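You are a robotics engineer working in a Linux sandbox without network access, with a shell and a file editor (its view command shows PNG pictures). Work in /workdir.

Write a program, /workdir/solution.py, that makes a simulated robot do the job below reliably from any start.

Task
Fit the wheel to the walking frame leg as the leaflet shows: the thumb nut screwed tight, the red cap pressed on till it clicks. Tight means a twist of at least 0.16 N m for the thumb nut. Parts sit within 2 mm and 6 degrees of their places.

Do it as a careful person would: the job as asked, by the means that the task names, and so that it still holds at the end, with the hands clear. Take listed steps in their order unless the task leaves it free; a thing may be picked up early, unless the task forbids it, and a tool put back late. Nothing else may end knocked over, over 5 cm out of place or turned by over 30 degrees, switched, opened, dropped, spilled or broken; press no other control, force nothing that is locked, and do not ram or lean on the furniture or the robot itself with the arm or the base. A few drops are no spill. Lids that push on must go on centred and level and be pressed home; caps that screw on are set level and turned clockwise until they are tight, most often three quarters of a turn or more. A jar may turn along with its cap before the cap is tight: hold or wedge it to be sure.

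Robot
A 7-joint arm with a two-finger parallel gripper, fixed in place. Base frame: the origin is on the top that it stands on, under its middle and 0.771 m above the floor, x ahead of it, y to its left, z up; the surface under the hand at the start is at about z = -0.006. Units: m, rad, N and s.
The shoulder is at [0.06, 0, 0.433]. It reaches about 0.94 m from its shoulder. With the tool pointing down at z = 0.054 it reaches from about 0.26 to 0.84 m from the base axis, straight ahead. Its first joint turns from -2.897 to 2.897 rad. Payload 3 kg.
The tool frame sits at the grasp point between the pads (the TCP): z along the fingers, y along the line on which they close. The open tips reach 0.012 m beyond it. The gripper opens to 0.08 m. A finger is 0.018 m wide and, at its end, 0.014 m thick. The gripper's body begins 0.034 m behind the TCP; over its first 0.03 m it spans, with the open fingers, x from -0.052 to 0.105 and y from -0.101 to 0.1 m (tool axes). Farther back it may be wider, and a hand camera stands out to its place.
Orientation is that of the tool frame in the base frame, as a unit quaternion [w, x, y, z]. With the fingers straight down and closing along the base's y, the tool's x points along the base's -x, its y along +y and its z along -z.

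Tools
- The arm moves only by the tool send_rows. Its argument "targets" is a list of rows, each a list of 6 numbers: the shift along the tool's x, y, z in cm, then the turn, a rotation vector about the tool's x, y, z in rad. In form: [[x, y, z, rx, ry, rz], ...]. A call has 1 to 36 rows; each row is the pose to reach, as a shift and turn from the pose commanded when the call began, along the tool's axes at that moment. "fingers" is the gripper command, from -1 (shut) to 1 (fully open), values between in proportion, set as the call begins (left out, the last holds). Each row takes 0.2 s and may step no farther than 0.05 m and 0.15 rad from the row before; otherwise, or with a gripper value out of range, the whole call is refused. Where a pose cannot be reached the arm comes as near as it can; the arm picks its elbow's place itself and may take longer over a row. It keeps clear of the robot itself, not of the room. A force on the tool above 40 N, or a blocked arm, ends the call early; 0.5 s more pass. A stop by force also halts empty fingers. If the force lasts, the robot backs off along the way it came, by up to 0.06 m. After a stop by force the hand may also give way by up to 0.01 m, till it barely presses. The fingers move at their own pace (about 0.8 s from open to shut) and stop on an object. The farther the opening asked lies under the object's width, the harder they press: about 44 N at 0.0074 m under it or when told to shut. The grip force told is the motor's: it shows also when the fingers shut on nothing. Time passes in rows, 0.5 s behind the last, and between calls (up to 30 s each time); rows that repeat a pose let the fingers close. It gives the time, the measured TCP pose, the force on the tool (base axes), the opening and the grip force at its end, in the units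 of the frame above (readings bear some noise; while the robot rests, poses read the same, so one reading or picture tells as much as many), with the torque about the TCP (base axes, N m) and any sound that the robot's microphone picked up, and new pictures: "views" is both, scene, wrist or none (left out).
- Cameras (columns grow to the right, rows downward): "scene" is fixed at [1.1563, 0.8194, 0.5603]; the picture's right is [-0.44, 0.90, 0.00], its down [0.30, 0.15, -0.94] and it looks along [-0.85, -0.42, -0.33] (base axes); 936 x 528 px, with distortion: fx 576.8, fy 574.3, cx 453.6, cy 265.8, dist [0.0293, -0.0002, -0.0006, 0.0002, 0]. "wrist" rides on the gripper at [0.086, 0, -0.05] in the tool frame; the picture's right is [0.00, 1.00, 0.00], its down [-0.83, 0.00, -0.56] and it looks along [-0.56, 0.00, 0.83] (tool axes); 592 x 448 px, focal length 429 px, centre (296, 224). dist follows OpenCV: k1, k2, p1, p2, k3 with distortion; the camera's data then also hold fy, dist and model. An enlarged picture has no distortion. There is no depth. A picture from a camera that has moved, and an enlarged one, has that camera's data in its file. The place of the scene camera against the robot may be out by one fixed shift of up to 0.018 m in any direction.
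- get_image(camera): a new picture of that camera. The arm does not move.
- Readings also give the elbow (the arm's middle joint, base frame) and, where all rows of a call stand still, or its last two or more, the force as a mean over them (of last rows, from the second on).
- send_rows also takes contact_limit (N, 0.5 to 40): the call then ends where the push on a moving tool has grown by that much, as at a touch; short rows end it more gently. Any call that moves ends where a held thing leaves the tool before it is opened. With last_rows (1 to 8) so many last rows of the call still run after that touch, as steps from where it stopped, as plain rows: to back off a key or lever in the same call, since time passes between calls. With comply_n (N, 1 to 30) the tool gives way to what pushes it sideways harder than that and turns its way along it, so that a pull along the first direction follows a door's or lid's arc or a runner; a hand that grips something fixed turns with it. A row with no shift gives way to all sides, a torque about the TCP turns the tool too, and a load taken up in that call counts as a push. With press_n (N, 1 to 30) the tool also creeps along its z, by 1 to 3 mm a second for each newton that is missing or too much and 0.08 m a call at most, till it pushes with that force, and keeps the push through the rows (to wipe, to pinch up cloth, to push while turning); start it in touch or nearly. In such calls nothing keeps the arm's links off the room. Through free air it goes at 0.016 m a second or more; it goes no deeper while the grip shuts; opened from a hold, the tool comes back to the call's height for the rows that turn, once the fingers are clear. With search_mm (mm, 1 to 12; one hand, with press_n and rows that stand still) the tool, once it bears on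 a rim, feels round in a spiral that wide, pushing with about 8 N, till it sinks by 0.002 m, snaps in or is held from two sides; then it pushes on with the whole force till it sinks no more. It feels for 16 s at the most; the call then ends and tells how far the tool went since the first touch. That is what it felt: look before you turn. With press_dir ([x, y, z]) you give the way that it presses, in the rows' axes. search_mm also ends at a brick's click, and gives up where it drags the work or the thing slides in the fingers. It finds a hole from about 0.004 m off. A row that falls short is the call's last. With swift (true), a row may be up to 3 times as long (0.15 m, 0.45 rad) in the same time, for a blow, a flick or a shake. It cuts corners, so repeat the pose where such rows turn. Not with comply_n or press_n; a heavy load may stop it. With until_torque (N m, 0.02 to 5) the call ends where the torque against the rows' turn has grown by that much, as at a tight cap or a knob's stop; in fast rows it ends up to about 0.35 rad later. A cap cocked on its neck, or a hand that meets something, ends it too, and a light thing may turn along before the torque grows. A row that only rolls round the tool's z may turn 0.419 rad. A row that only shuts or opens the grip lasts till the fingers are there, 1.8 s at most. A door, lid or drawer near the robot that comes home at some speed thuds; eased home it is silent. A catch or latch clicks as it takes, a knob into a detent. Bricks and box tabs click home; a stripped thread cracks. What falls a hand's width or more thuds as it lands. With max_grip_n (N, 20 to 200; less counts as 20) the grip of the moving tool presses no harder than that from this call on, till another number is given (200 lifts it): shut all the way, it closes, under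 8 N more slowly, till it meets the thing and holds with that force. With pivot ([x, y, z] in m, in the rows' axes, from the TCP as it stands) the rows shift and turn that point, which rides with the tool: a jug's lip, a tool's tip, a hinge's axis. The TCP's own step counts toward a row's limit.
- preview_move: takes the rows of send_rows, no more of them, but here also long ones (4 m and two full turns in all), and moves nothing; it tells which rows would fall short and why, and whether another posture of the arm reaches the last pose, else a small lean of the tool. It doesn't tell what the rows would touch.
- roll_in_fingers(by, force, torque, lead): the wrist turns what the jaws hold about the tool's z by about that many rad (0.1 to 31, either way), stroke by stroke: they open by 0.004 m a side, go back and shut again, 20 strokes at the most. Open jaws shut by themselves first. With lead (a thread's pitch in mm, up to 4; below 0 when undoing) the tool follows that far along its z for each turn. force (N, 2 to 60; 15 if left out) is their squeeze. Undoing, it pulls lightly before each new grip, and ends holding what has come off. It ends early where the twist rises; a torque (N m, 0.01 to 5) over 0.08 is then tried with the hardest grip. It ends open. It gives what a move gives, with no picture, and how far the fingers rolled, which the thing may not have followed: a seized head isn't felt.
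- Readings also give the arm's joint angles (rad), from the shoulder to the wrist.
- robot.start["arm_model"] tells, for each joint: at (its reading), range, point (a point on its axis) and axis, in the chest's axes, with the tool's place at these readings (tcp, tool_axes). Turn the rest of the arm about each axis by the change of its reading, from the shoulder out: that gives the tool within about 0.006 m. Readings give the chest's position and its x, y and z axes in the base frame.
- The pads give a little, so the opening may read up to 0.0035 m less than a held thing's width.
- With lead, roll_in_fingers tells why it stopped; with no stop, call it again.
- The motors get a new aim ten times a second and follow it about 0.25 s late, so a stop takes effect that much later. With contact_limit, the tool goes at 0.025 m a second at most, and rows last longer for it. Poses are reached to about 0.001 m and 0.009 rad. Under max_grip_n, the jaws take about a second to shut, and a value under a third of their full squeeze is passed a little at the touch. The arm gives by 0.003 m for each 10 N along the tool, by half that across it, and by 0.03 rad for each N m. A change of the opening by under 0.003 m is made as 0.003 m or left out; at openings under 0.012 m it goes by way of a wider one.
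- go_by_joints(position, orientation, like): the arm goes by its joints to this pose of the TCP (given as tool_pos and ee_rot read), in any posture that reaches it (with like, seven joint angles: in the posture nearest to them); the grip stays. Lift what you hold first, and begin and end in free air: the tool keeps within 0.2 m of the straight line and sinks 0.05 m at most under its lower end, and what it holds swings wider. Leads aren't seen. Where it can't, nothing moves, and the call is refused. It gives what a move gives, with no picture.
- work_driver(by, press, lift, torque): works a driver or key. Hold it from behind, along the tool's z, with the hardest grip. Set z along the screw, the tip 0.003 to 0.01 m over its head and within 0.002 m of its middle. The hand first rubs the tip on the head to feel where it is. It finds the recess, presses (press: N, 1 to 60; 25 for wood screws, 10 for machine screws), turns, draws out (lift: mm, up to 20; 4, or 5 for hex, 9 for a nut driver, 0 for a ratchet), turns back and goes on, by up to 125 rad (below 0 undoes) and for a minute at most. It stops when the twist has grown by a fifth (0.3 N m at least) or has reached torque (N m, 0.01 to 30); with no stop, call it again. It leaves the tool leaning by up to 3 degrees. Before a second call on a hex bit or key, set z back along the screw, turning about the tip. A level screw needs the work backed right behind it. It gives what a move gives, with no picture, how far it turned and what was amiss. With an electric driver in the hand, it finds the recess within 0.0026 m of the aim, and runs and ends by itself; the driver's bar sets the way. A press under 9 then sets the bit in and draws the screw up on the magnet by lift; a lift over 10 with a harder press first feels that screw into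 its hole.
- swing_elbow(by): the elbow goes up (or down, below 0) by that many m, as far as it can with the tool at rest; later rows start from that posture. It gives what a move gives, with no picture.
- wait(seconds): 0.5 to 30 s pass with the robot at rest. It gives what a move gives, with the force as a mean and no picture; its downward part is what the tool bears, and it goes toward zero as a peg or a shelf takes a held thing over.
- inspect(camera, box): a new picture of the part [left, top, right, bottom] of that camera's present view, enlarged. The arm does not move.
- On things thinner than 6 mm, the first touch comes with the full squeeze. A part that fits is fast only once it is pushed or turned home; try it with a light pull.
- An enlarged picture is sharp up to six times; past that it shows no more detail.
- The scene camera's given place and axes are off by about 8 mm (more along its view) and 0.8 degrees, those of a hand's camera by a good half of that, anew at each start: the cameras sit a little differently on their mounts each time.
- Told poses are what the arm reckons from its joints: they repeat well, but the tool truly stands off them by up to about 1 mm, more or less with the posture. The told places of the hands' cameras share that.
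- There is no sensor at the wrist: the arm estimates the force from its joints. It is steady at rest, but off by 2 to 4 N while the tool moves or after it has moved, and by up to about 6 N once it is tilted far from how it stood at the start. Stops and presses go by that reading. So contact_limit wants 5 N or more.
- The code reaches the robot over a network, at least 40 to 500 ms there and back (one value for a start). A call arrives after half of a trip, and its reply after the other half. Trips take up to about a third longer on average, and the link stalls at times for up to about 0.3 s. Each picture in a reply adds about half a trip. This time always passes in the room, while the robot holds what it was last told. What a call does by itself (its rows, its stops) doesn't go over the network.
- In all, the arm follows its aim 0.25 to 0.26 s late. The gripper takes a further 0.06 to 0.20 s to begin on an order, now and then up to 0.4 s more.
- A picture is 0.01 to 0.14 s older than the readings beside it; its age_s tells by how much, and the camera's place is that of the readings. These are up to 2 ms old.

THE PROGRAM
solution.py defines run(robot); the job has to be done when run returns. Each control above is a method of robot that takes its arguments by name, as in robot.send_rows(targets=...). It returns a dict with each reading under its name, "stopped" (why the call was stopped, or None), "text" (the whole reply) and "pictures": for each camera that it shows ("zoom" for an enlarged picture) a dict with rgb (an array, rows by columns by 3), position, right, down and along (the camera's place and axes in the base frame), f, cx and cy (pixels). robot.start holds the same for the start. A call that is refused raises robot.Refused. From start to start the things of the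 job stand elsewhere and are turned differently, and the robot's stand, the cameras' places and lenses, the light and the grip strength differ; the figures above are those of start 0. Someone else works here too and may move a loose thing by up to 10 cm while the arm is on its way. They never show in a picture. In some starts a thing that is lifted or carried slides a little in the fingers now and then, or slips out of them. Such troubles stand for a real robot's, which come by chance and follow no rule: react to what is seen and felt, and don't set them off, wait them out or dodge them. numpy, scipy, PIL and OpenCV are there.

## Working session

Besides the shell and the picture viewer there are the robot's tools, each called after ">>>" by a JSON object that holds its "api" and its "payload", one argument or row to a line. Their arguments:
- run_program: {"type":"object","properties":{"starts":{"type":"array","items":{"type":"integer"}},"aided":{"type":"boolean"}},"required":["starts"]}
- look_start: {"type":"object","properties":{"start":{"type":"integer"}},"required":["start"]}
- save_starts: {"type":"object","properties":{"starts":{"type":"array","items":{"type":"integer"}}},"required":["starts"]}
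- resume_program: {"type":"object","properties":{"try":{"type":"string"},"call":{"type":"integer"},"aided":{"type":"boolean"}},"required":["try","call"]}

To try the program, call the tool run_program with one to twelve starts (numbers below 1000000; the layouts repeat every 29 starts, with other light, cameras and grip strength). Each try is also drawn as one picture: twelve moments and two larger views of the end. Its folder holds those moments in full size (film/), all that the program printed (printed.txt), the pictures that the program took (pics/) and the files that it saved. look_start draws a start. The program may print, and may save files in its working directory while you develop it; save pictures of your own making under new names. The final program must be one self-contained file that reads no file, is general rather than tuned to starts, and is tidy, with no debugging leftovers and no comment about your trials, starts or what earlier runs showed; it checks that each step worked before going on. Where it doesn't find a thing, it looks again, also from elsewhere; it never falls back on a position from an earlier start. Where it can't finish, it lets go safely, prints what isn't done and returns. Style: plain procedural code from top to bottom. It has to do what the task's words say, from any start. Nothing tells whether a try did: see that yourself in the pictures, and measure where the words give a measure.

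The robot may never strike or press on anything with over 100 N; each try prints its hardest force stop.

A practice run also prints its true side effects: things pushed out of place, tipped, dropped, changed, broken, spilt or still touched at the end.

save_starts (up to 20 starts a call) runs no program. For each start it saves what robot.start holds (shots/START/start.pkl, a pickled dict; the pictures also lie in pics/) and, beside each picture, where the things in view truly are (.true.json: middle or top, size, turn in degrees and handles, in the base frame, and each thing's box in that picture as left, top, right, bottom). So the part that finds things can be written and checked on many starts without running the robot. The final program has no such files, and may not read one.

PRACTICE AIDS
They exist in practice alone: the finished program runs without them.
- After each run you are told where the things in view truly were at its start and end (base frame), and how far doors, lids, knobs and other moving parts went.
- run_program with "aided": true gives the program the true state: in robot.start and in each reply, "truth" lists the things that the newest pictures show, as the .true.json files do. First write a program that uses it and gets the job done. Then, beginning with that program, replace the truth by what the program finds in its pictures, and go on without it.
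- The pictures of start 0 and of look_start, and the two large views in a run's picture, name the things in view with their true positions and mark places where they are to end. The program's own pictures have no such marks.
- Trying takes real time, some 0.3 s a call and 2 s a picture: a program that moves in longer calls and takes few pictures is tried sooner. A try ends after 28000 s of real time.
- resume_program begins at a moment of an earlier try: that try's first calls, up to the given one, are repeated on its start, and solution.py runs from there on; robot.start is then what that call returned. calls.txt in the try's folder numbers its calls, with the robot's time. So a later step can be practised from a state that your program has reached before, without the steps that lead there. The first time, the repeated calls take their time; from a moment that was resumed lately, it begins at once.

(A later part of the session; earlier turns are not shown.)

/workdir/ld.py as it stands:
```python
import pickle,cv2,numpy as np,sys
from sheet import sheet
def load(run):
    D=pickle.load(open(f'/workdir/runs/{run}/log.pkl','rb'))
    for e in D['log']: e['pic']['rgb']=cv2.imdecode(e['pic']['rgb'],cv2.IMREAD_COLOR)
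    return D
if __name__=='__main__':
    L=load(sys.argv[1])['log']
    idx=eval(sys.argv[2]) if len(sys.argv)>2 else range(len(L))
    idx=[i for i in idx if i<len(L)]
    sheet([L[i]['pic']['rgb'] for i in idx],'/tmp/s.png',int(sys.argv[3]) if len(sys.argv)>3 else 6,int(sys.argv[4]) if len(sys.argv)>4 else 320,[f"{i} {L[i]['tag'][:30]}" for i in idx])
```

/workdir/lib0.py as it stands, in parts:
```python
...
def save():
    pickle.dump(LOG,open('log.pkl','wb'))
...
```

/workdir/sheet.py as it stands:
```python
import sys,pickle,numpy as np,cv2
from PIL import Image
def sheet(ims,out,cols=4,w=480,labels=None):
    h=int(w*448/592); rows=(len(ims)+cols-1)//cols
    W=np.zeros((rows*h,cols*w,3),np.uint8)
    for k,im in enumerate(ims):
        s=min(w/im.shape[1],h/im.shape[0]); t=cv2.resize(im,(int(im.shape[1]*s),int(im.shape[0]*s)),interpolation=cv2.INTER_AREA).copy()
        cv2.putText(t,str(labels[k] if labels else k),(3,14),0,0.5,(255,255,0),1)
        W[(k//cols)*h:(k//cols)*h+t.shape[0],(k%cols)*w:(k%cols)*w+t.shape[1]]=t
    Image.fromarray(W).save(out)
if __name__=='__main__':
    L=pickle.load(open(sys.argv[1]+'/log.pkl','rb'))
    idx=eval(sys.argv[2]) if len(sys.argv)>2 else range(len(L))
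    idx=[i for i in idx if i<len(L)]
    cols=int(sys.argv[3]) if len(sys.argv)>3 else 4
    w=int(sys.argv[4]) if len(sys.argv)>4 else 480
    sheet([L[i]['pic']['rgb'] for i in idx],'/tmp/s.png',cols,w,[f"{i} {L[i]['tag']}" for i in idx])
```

View /tmp/s0.png

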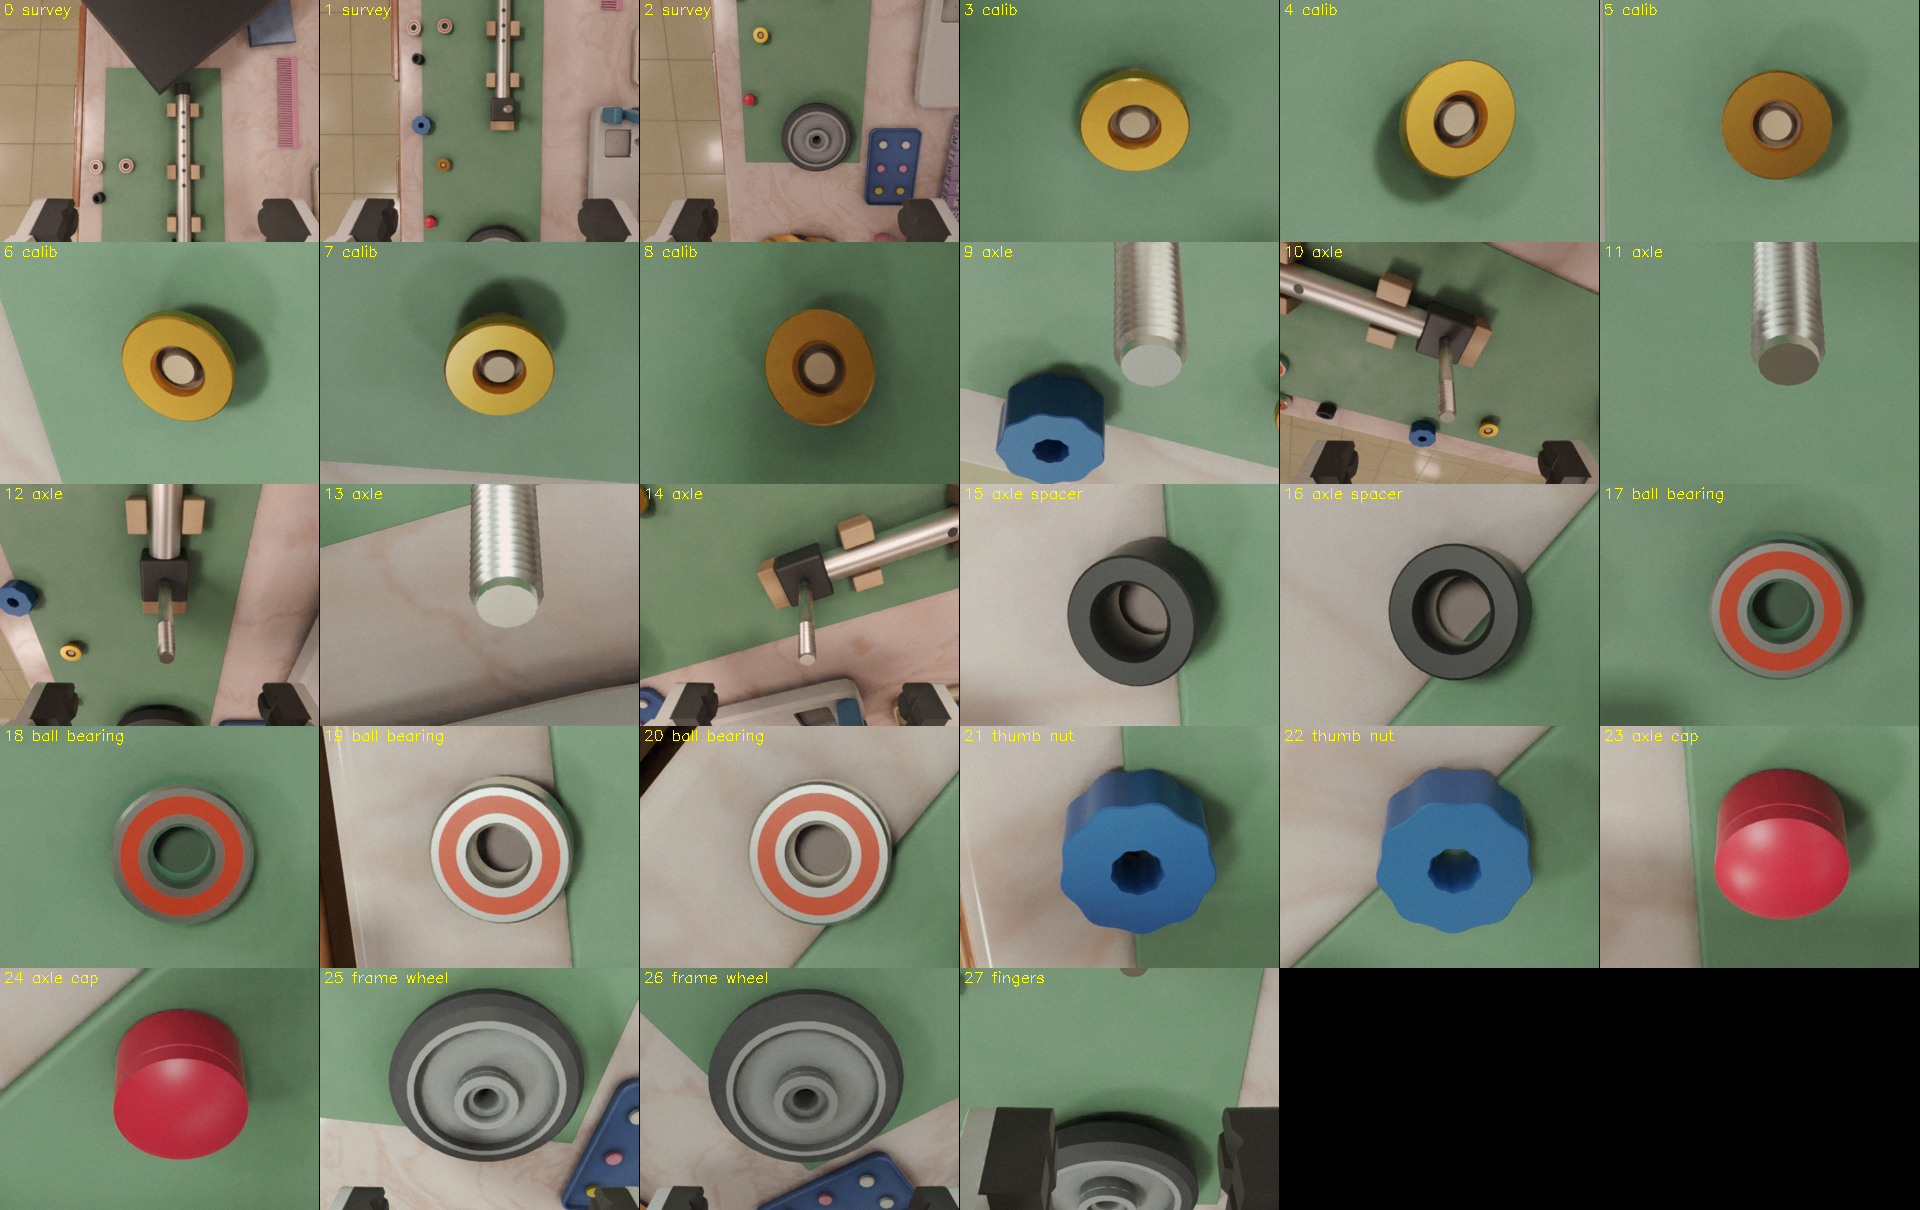

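View /tmp/s11.png

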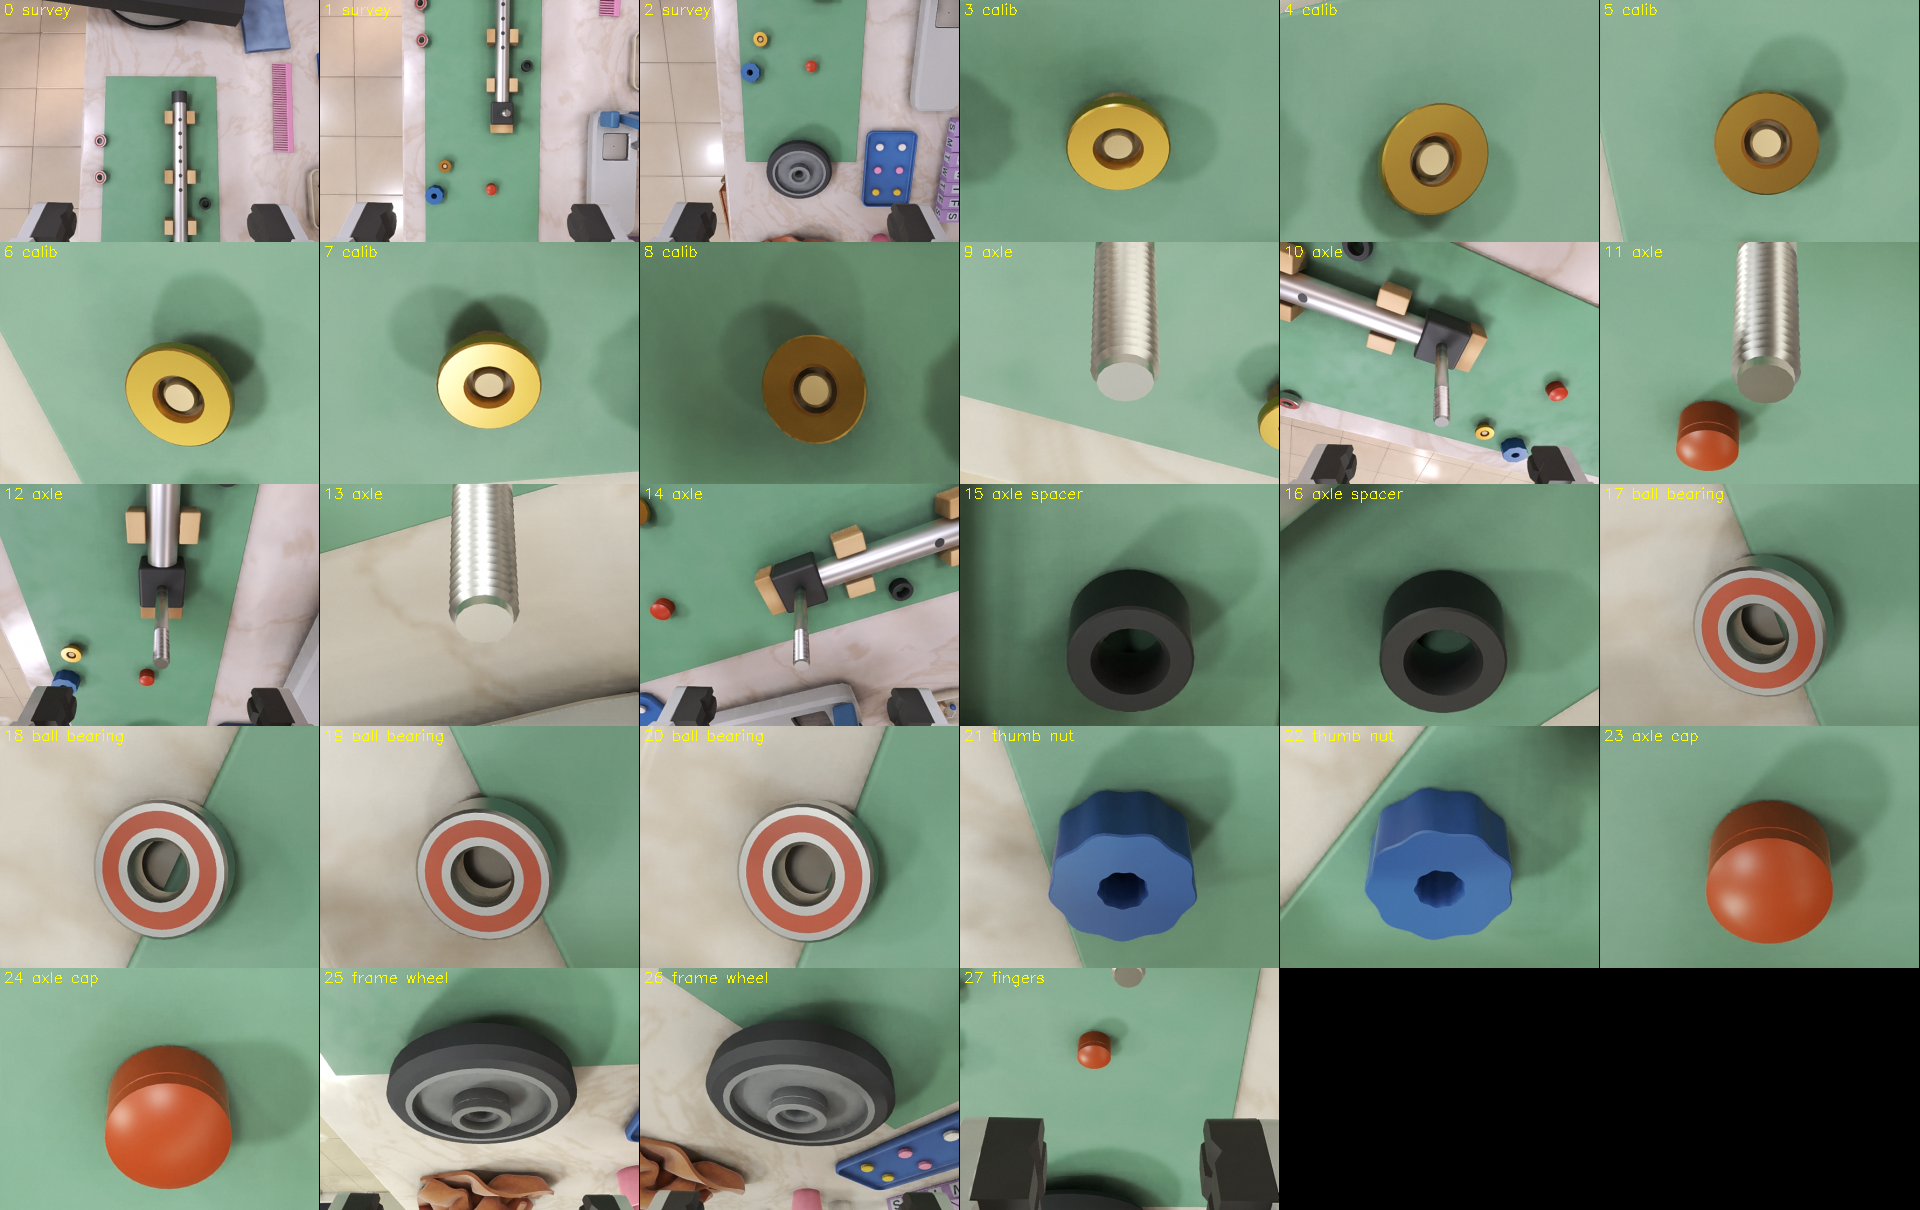

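```bash
cd /workdir && python3 ld.py 010_start13 "[0,1,2,3,5,9,11,13,15,17,21,23,25,19]" 7 274 && cp /tmp/s.png /tmp/s13.png && python3 ld.py 010_start15 "[0,1,2,3,5,9,11,13,15,17,21,23,25,19]" 7 274 && python3 -c "
from PIL import Image; import numpy as np
Image.fromarray(np.vstack([np.array(Image.open('/tmp/s13.png')),np.array(Image.open('/tmp/s.png'))])).save('/tmp/s13.png')"
python3 - <<'E'
import pickle
for r in ('005','006','007','008','009'):
    L=pickle.load(open(f'/workdir/runs/{r}_start1/log.pkl','rb'))
    print(r,[(i,e['tag']) for i,e in enumerate(L)]); 
print(L[0].keys())
E
```

```text
005 [(0, 'axle spacer pre'), (1, 'axle spacer hand'), (2, 'axle spacer over'), (3, 'axle spacer over'), (4, 'axle spacer in'), (5, 'axle spacer done'), (6, 'ball bearing pre'), (7, 'ball bearing hand'), (8, 'ball bearing over'), (9, 'ball bearing over'), (10, 'ball bearing in'), (11, 'ball bearing done'), (12, 'frame wheel pre'), (13, 'frame wheel hand'), (14, 'frame wheel over'), (15, 'frame wheel over'), (16, 'frame wheel in'), (17, 'frame wheel done'), (18, 'ball bearing pre'), (19, 'ball bearing hand'), (20, 'ball bearing over'), (21, 'ball bearing over'), (22, 'ball bearing in'), (23, 'ball bearing done'), (24, 'thick washer pre'), (25, 'thick washer hand'), (26, 'thick washer over'), (27, 'thick washer over'), (28, 'thick washer in'), (29, 'thick washer done'), (30, 'thumb nut pre'), (31, 'thumb nut hand'), (32, 'thumb nut over'), (33, 'thumb nut over'), (34, 'thumb nut in'), (35, 'thumb nut roll'), (36, 'thumb nut done'), (37, 'axle cap pre'), (38, 'axle cap hand'), (39, 'axle cap over'), (40, 'axle cap over'), (41, 'axle cap in'), (42, 'axle cap done')]
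006 [(0, 'fingers'), (1, 'pad')]
007 [(0, 'hand'), (1, 'hand'), (2, 'tilt'), (3, 'touch'), (4, 'push'), (5, 'pushed'), (6, 'wheel in'), (7, 'wheel done')]
008 [(0, 'ball bearing hand'), (1, 'b2'), (2, 'b2 done'), (3, 'thick washer hand'), (4, 'w done'), (5, 'thumb nut hand'), (6, 'nut on'), (7, 'roll'), (8, 'roll'), (9, 'roll')]
009 [(0, 'hand'), (1, 'over'), (2, 'on'), (3, 'done')]
dict_keys(['tag', 'cam', 'pic', 'p', 'R', 'truth', 'grip'])
```

View /tmp/s13.png

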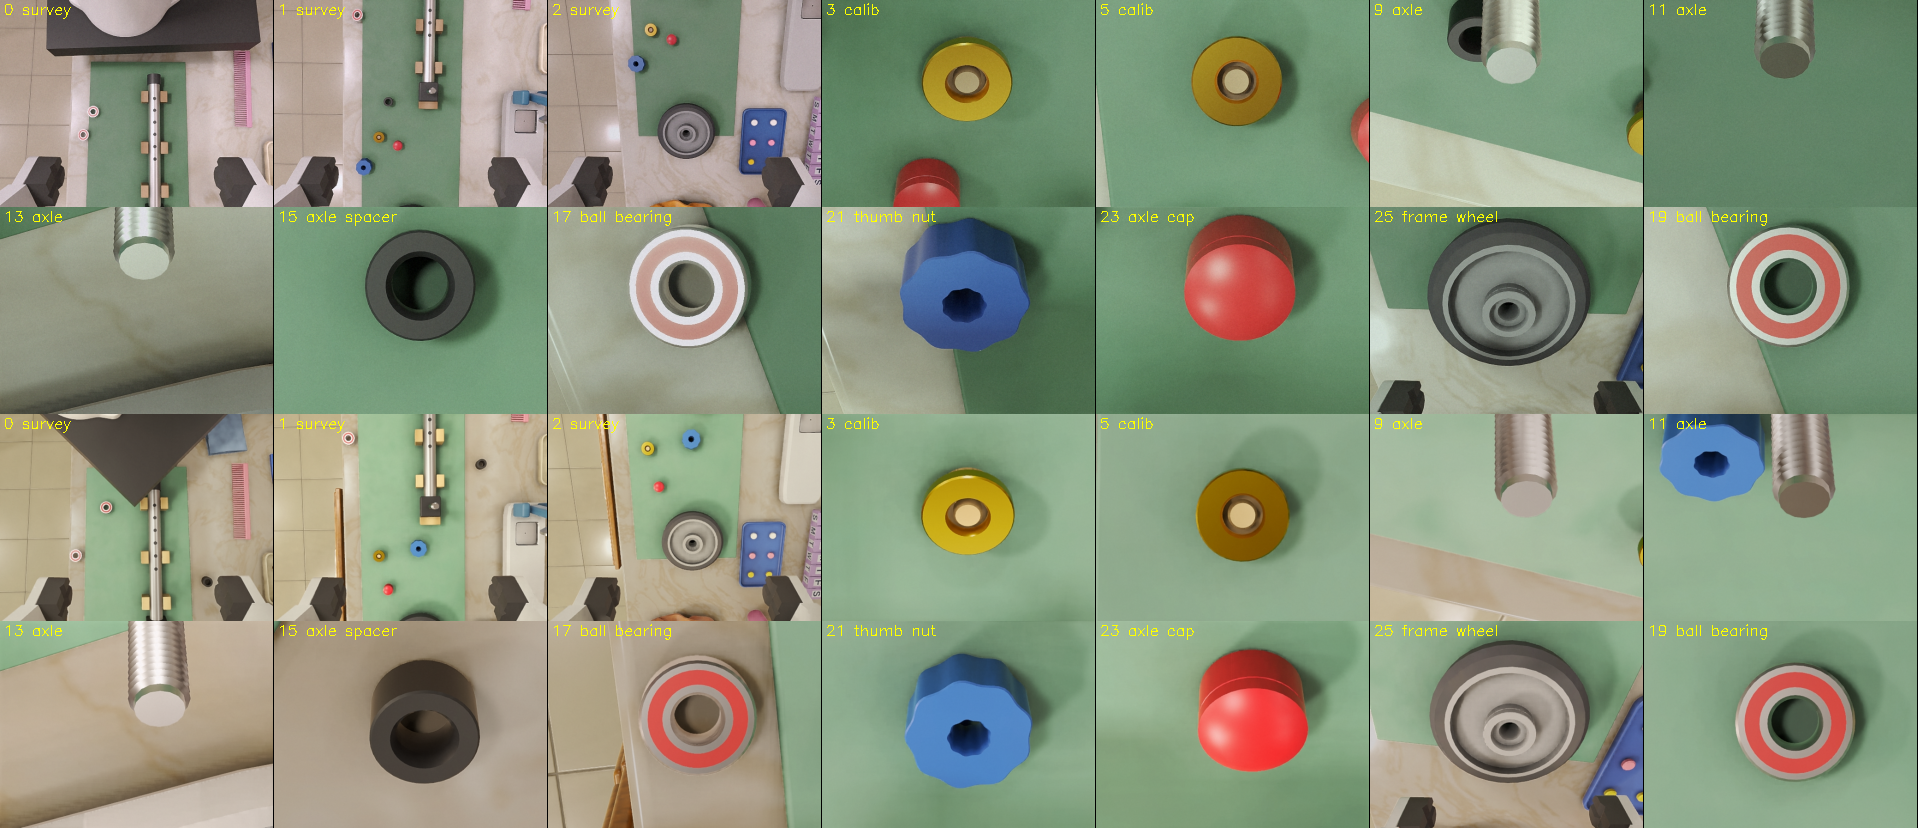

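```bash
cd /workdir && python3 - <<'E'
import pickle
from sheet import sheet
A=pickle.load(open('/workdir/runs/005_start1/log.pkl','rb'));B=pickle.load(open('/workdir/runs/008_start1/log.pkl','rb'));C=pickle.load(open('/workdir/runs/009_start1/log.pkl','rb'));D=pickle.load(open('/workdir/runs/007_start1/log.pkl','rb'))
L=[A[i] for i in (1,2,3,4,7,8,9,10,13,14,15)]+[B[i] for i in (0,1,2,3,4,5,6,9)]+C+[D[i] for i in (2,3,5,6,7)]
sheet([e['pic']['rgb'] for e in L],'/tmp/s.png',6,320,[e['tag'] for e in L])
E
```

```text
(no output)
```

View /tmp/s.png

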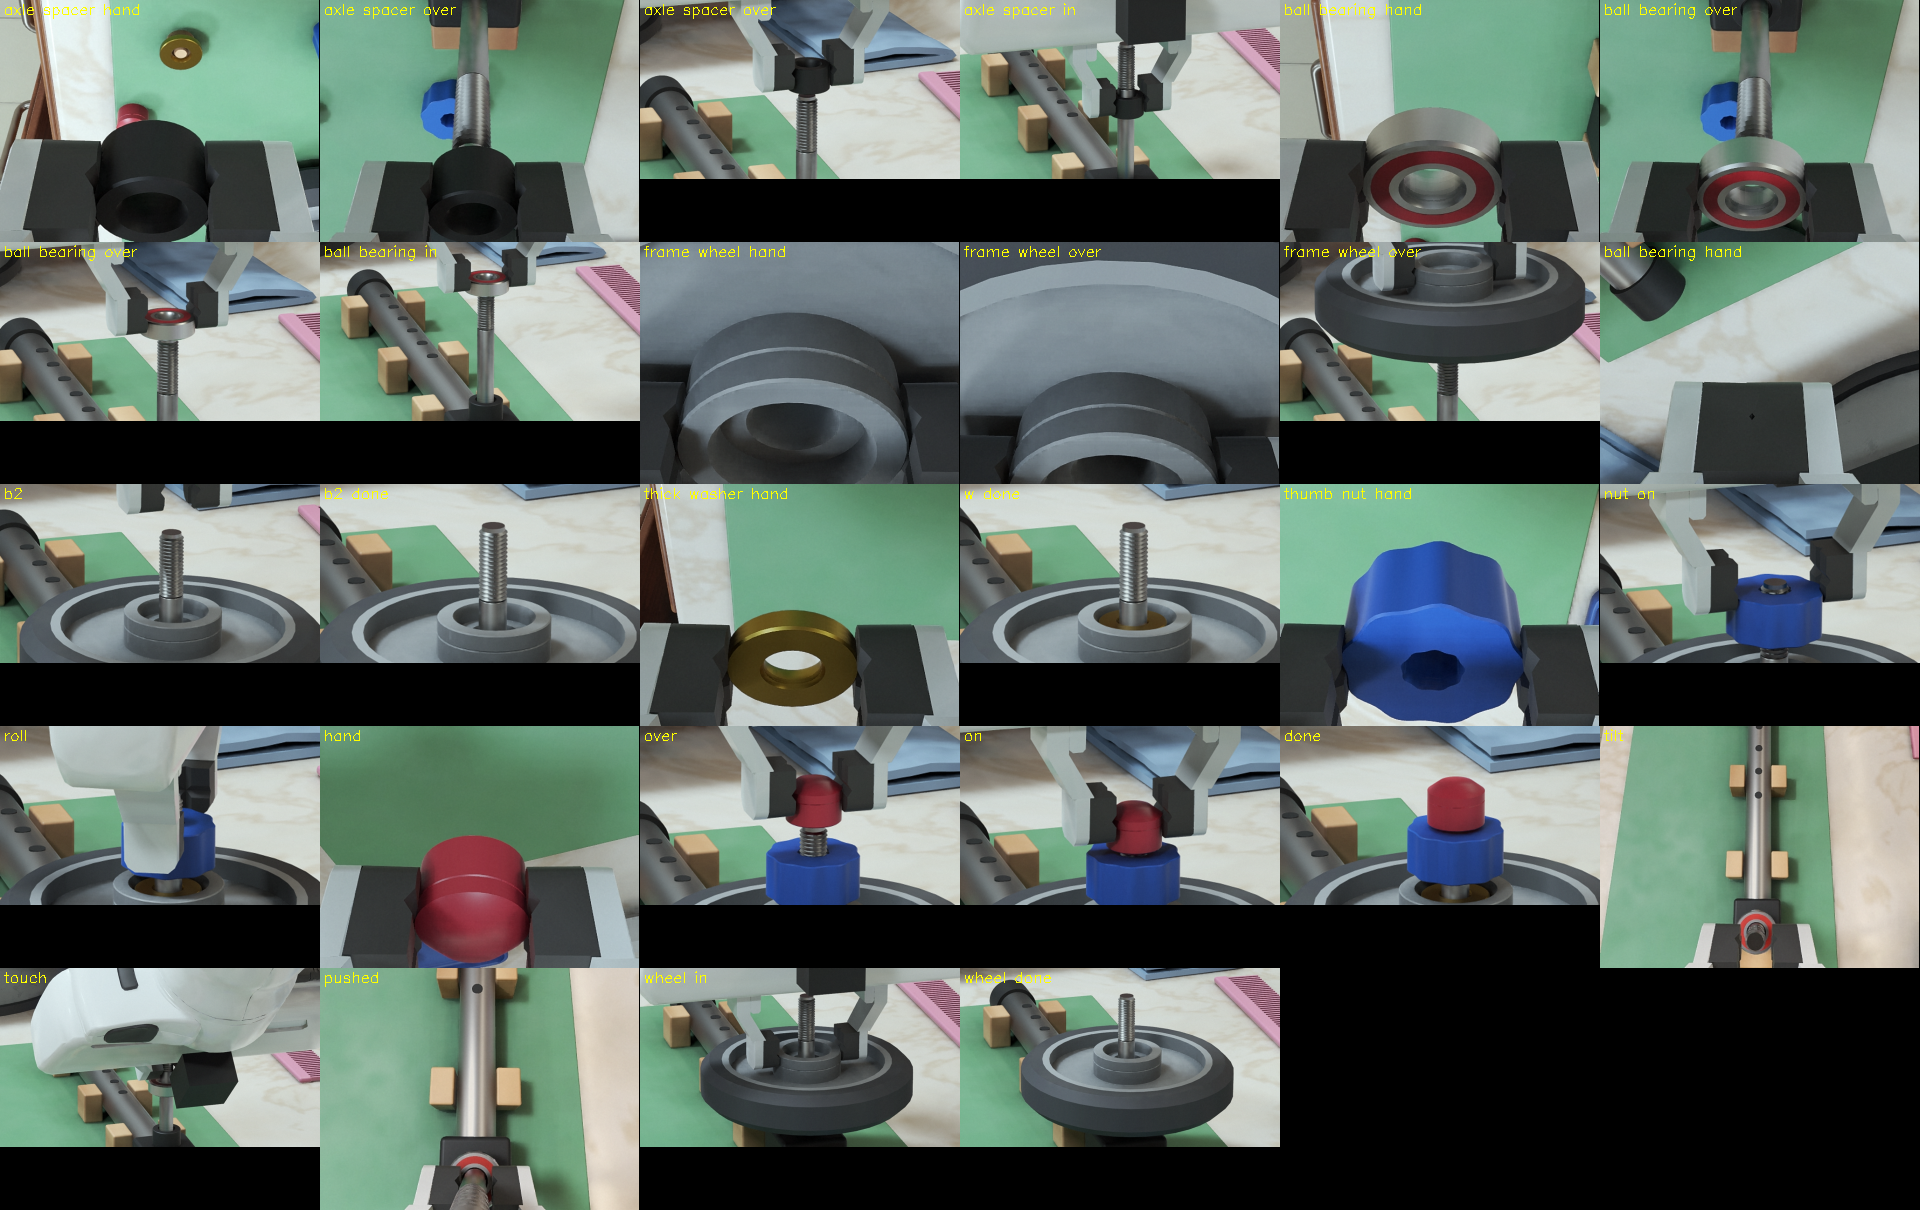

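```bash
cd /workdir && python3 - <<'E'
import pickle,json
from sheet import sheet
from ld import load
D=load('010_start11'); L=D['log']; E=load('010_start0')['log']
sheet([L[i]['pic']['rgb'] for i in (3,9,15,17)]+[E[i]['pic']['rgb'] for i in (8,11,21,23,25)],'/tmp/s.png',3,592)
print({k:(v if k!='rgb' else v.shape) for k,v in L[3]['pic'].items()})
print({k:(v if k!='rgb' else v.shape) for k,v in L[0]['pic'].items()})
for t in D['truth']: print({k:v for k,v in t.items() if k not in('box','boxes')})
for s in list(range(20))+list(range(29,49)):
    w=pickle.load(open(f'shots/{s}/start.pkl','rb'))['pictures']['wrist']; print(s,round(w['f']),w['cx'],w['cy'],'dist' in w,end=' | ')
E
```

```text
{'position': array([-0.0552, -0.5962,  0.1387]), 'right': array([ 0.1151,  0.9934, -0.0014]), 'down': array([ 0.8177, -0.0939,  0.5681]), 'along': array([ 0.5641, -0.0665, -0.8231]), 'f': 1435.1, 'cx': 284.3, 'cy': 260.8, 'age_s': 0.045, 'rgb': (448, 592, 3)}
{'position': array([ 0.0579, -0.3329,  0.4042]), 'right': array([0.9903, 0.1386, 0.0014]), 'down': array([ 0.1381, -0.9851, -0.1028]), 'along': array([-0.0129,  0.102 , -0.9947]), 'f': 429.2, 'cx': 296.0, 'cy': 224.0, 'age_s': 0.023, 'rgb': (448, 592, 3)}
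{'name': 'walking frame leg', 'centre': [0.098, -0.375, 0.047], 'size': [0.291, 0.037, 0.105], 'yaw': -82.0, 'tilt': 0, 'foot_top_z': [-0.005, 0.1]}
{'name': 'axle spacer', 'centre': [0.147, -0.414, 0.0], 'size': [0.019, 0.019, 0.011], 'yaw': -2.0, 'tilt': 0, 'foot_top_z': [-0.005, 0.006]}
{'name': 'ball bearing', 'centre': [-0.037, -0.397, -0.002], 'size': [0.024, 0.024, 0.007], 'yaw': 109.0, 'tilt': 17, 'foot_top_z': [-0.01, 0.006]}
{'name': 'frame wheel', 'centre': [0.125, -0.817, 0.01], 'size': [0.116, 0.116, 0.033], 'yaw': -37.0, 'tilt': 9, 'foot_top_z': [-0.019, 0.039]}
{'name': 'ball bearing', 'centre': [-0.049, -0.335, -0.003], 'size': [0.024, 0.024, 0.007], 'yaw': -109.0, 'tilt': 14, 'foot_top_z': [-0.01, 0.005]}
{'name': 'thick washer', 'centre': [0.032, -0.606, 0.004], 'size': [0.022, 0.022, 0.004], 'yaw': -82.0, 'tilt': 0, 'foot_top_z': [0.002, 0.006]}
{'name': 'thumb nut', 'centre': [0.022, -0.659, 0.002], 'size': [0.032, 0.032, 0.015], 'yaw': -64.0, 'tilt': 0, 'foot_top_z': [-0.005, 0.009]}
{'name': 'axle cap', 'centre': [0.118, -0.636, 0.002], 'size': [0.019, 0.019, 0.014], 'yaw': -118.0, 'tilt': 0, 'foot_top_z': [-0.005, 0.009]}
{'name': 'wheel jig', 'centre': [0.083, -0.505, 0.004], 'size': [0.612, 0.204, 0.026], 'yaw': -82.0, 'tilt': 0, 'foot_top_z': [-0.009, 0.017]}
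{'name': 'crusher lever', 'centre': [0.307, -0.5, 0.135], 'handles': [[0.309, -0.513, 0.23]], 'moves': 'turns', 'axis': [-0.99, -0.14, 0.0], 'pivot': [0.304, -0.482, 0.046], 'now': 80.0, 'shut_open': [0.0, 80.0]}
0 429 296.0 224.0 False | 1 429 296.0 224.0 False | 2 429 296.0 224.0 False | 3 429 296.0 224.0 False | 4 429 296.0 224.0 False | 5 429 296.0 224.0 False | 6 429 296.0 224.0 False | 7 429 296.0 224.0 False | 8 429 296.0 224.0 False | 9 429 296.0 224.0 False | 10 429 296.0 224.0 False | 11 429 296.0 224.0 False | 12 429 296.0 224.0 False | 13 429 296.0 224.0 False | 14 429 296.0 224.0 False | 15 429 296.0 224.0 False | 16 429 296.0 224.0 False | 17 429 296.0 224.0 False | 18 429 296.0 224.0 False | 19 429 296.0 224.0 False | 29 429 296.0 224.0 False | 30 429 296.0 224.0 False | 31 429 296.0 224.0 False | 32 429 296.0 224.0 False | 33 429 296.0 224.0 False | 34 429 296.0 224.0 False | 35 429 296.0 224.0 False | 36 429 296.0 224.0 False | 37 429 296.0 224.0 False | 38 429 296.0 224.0 False | 39 429 296.0 224.0 False | 40 429 296.0 224.0 False | 41 429 296.0 224.0 False | 42 429 296.0 224.0 False | 43 429 296.0 224.0 False | 44 429 296.0 224.0 False | 45 429 296.0 224.0 False | 46 429 296.0 224.0 False | 47 429 296.0 224.0 False | 48 429 296.0 224.0 False | 
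```

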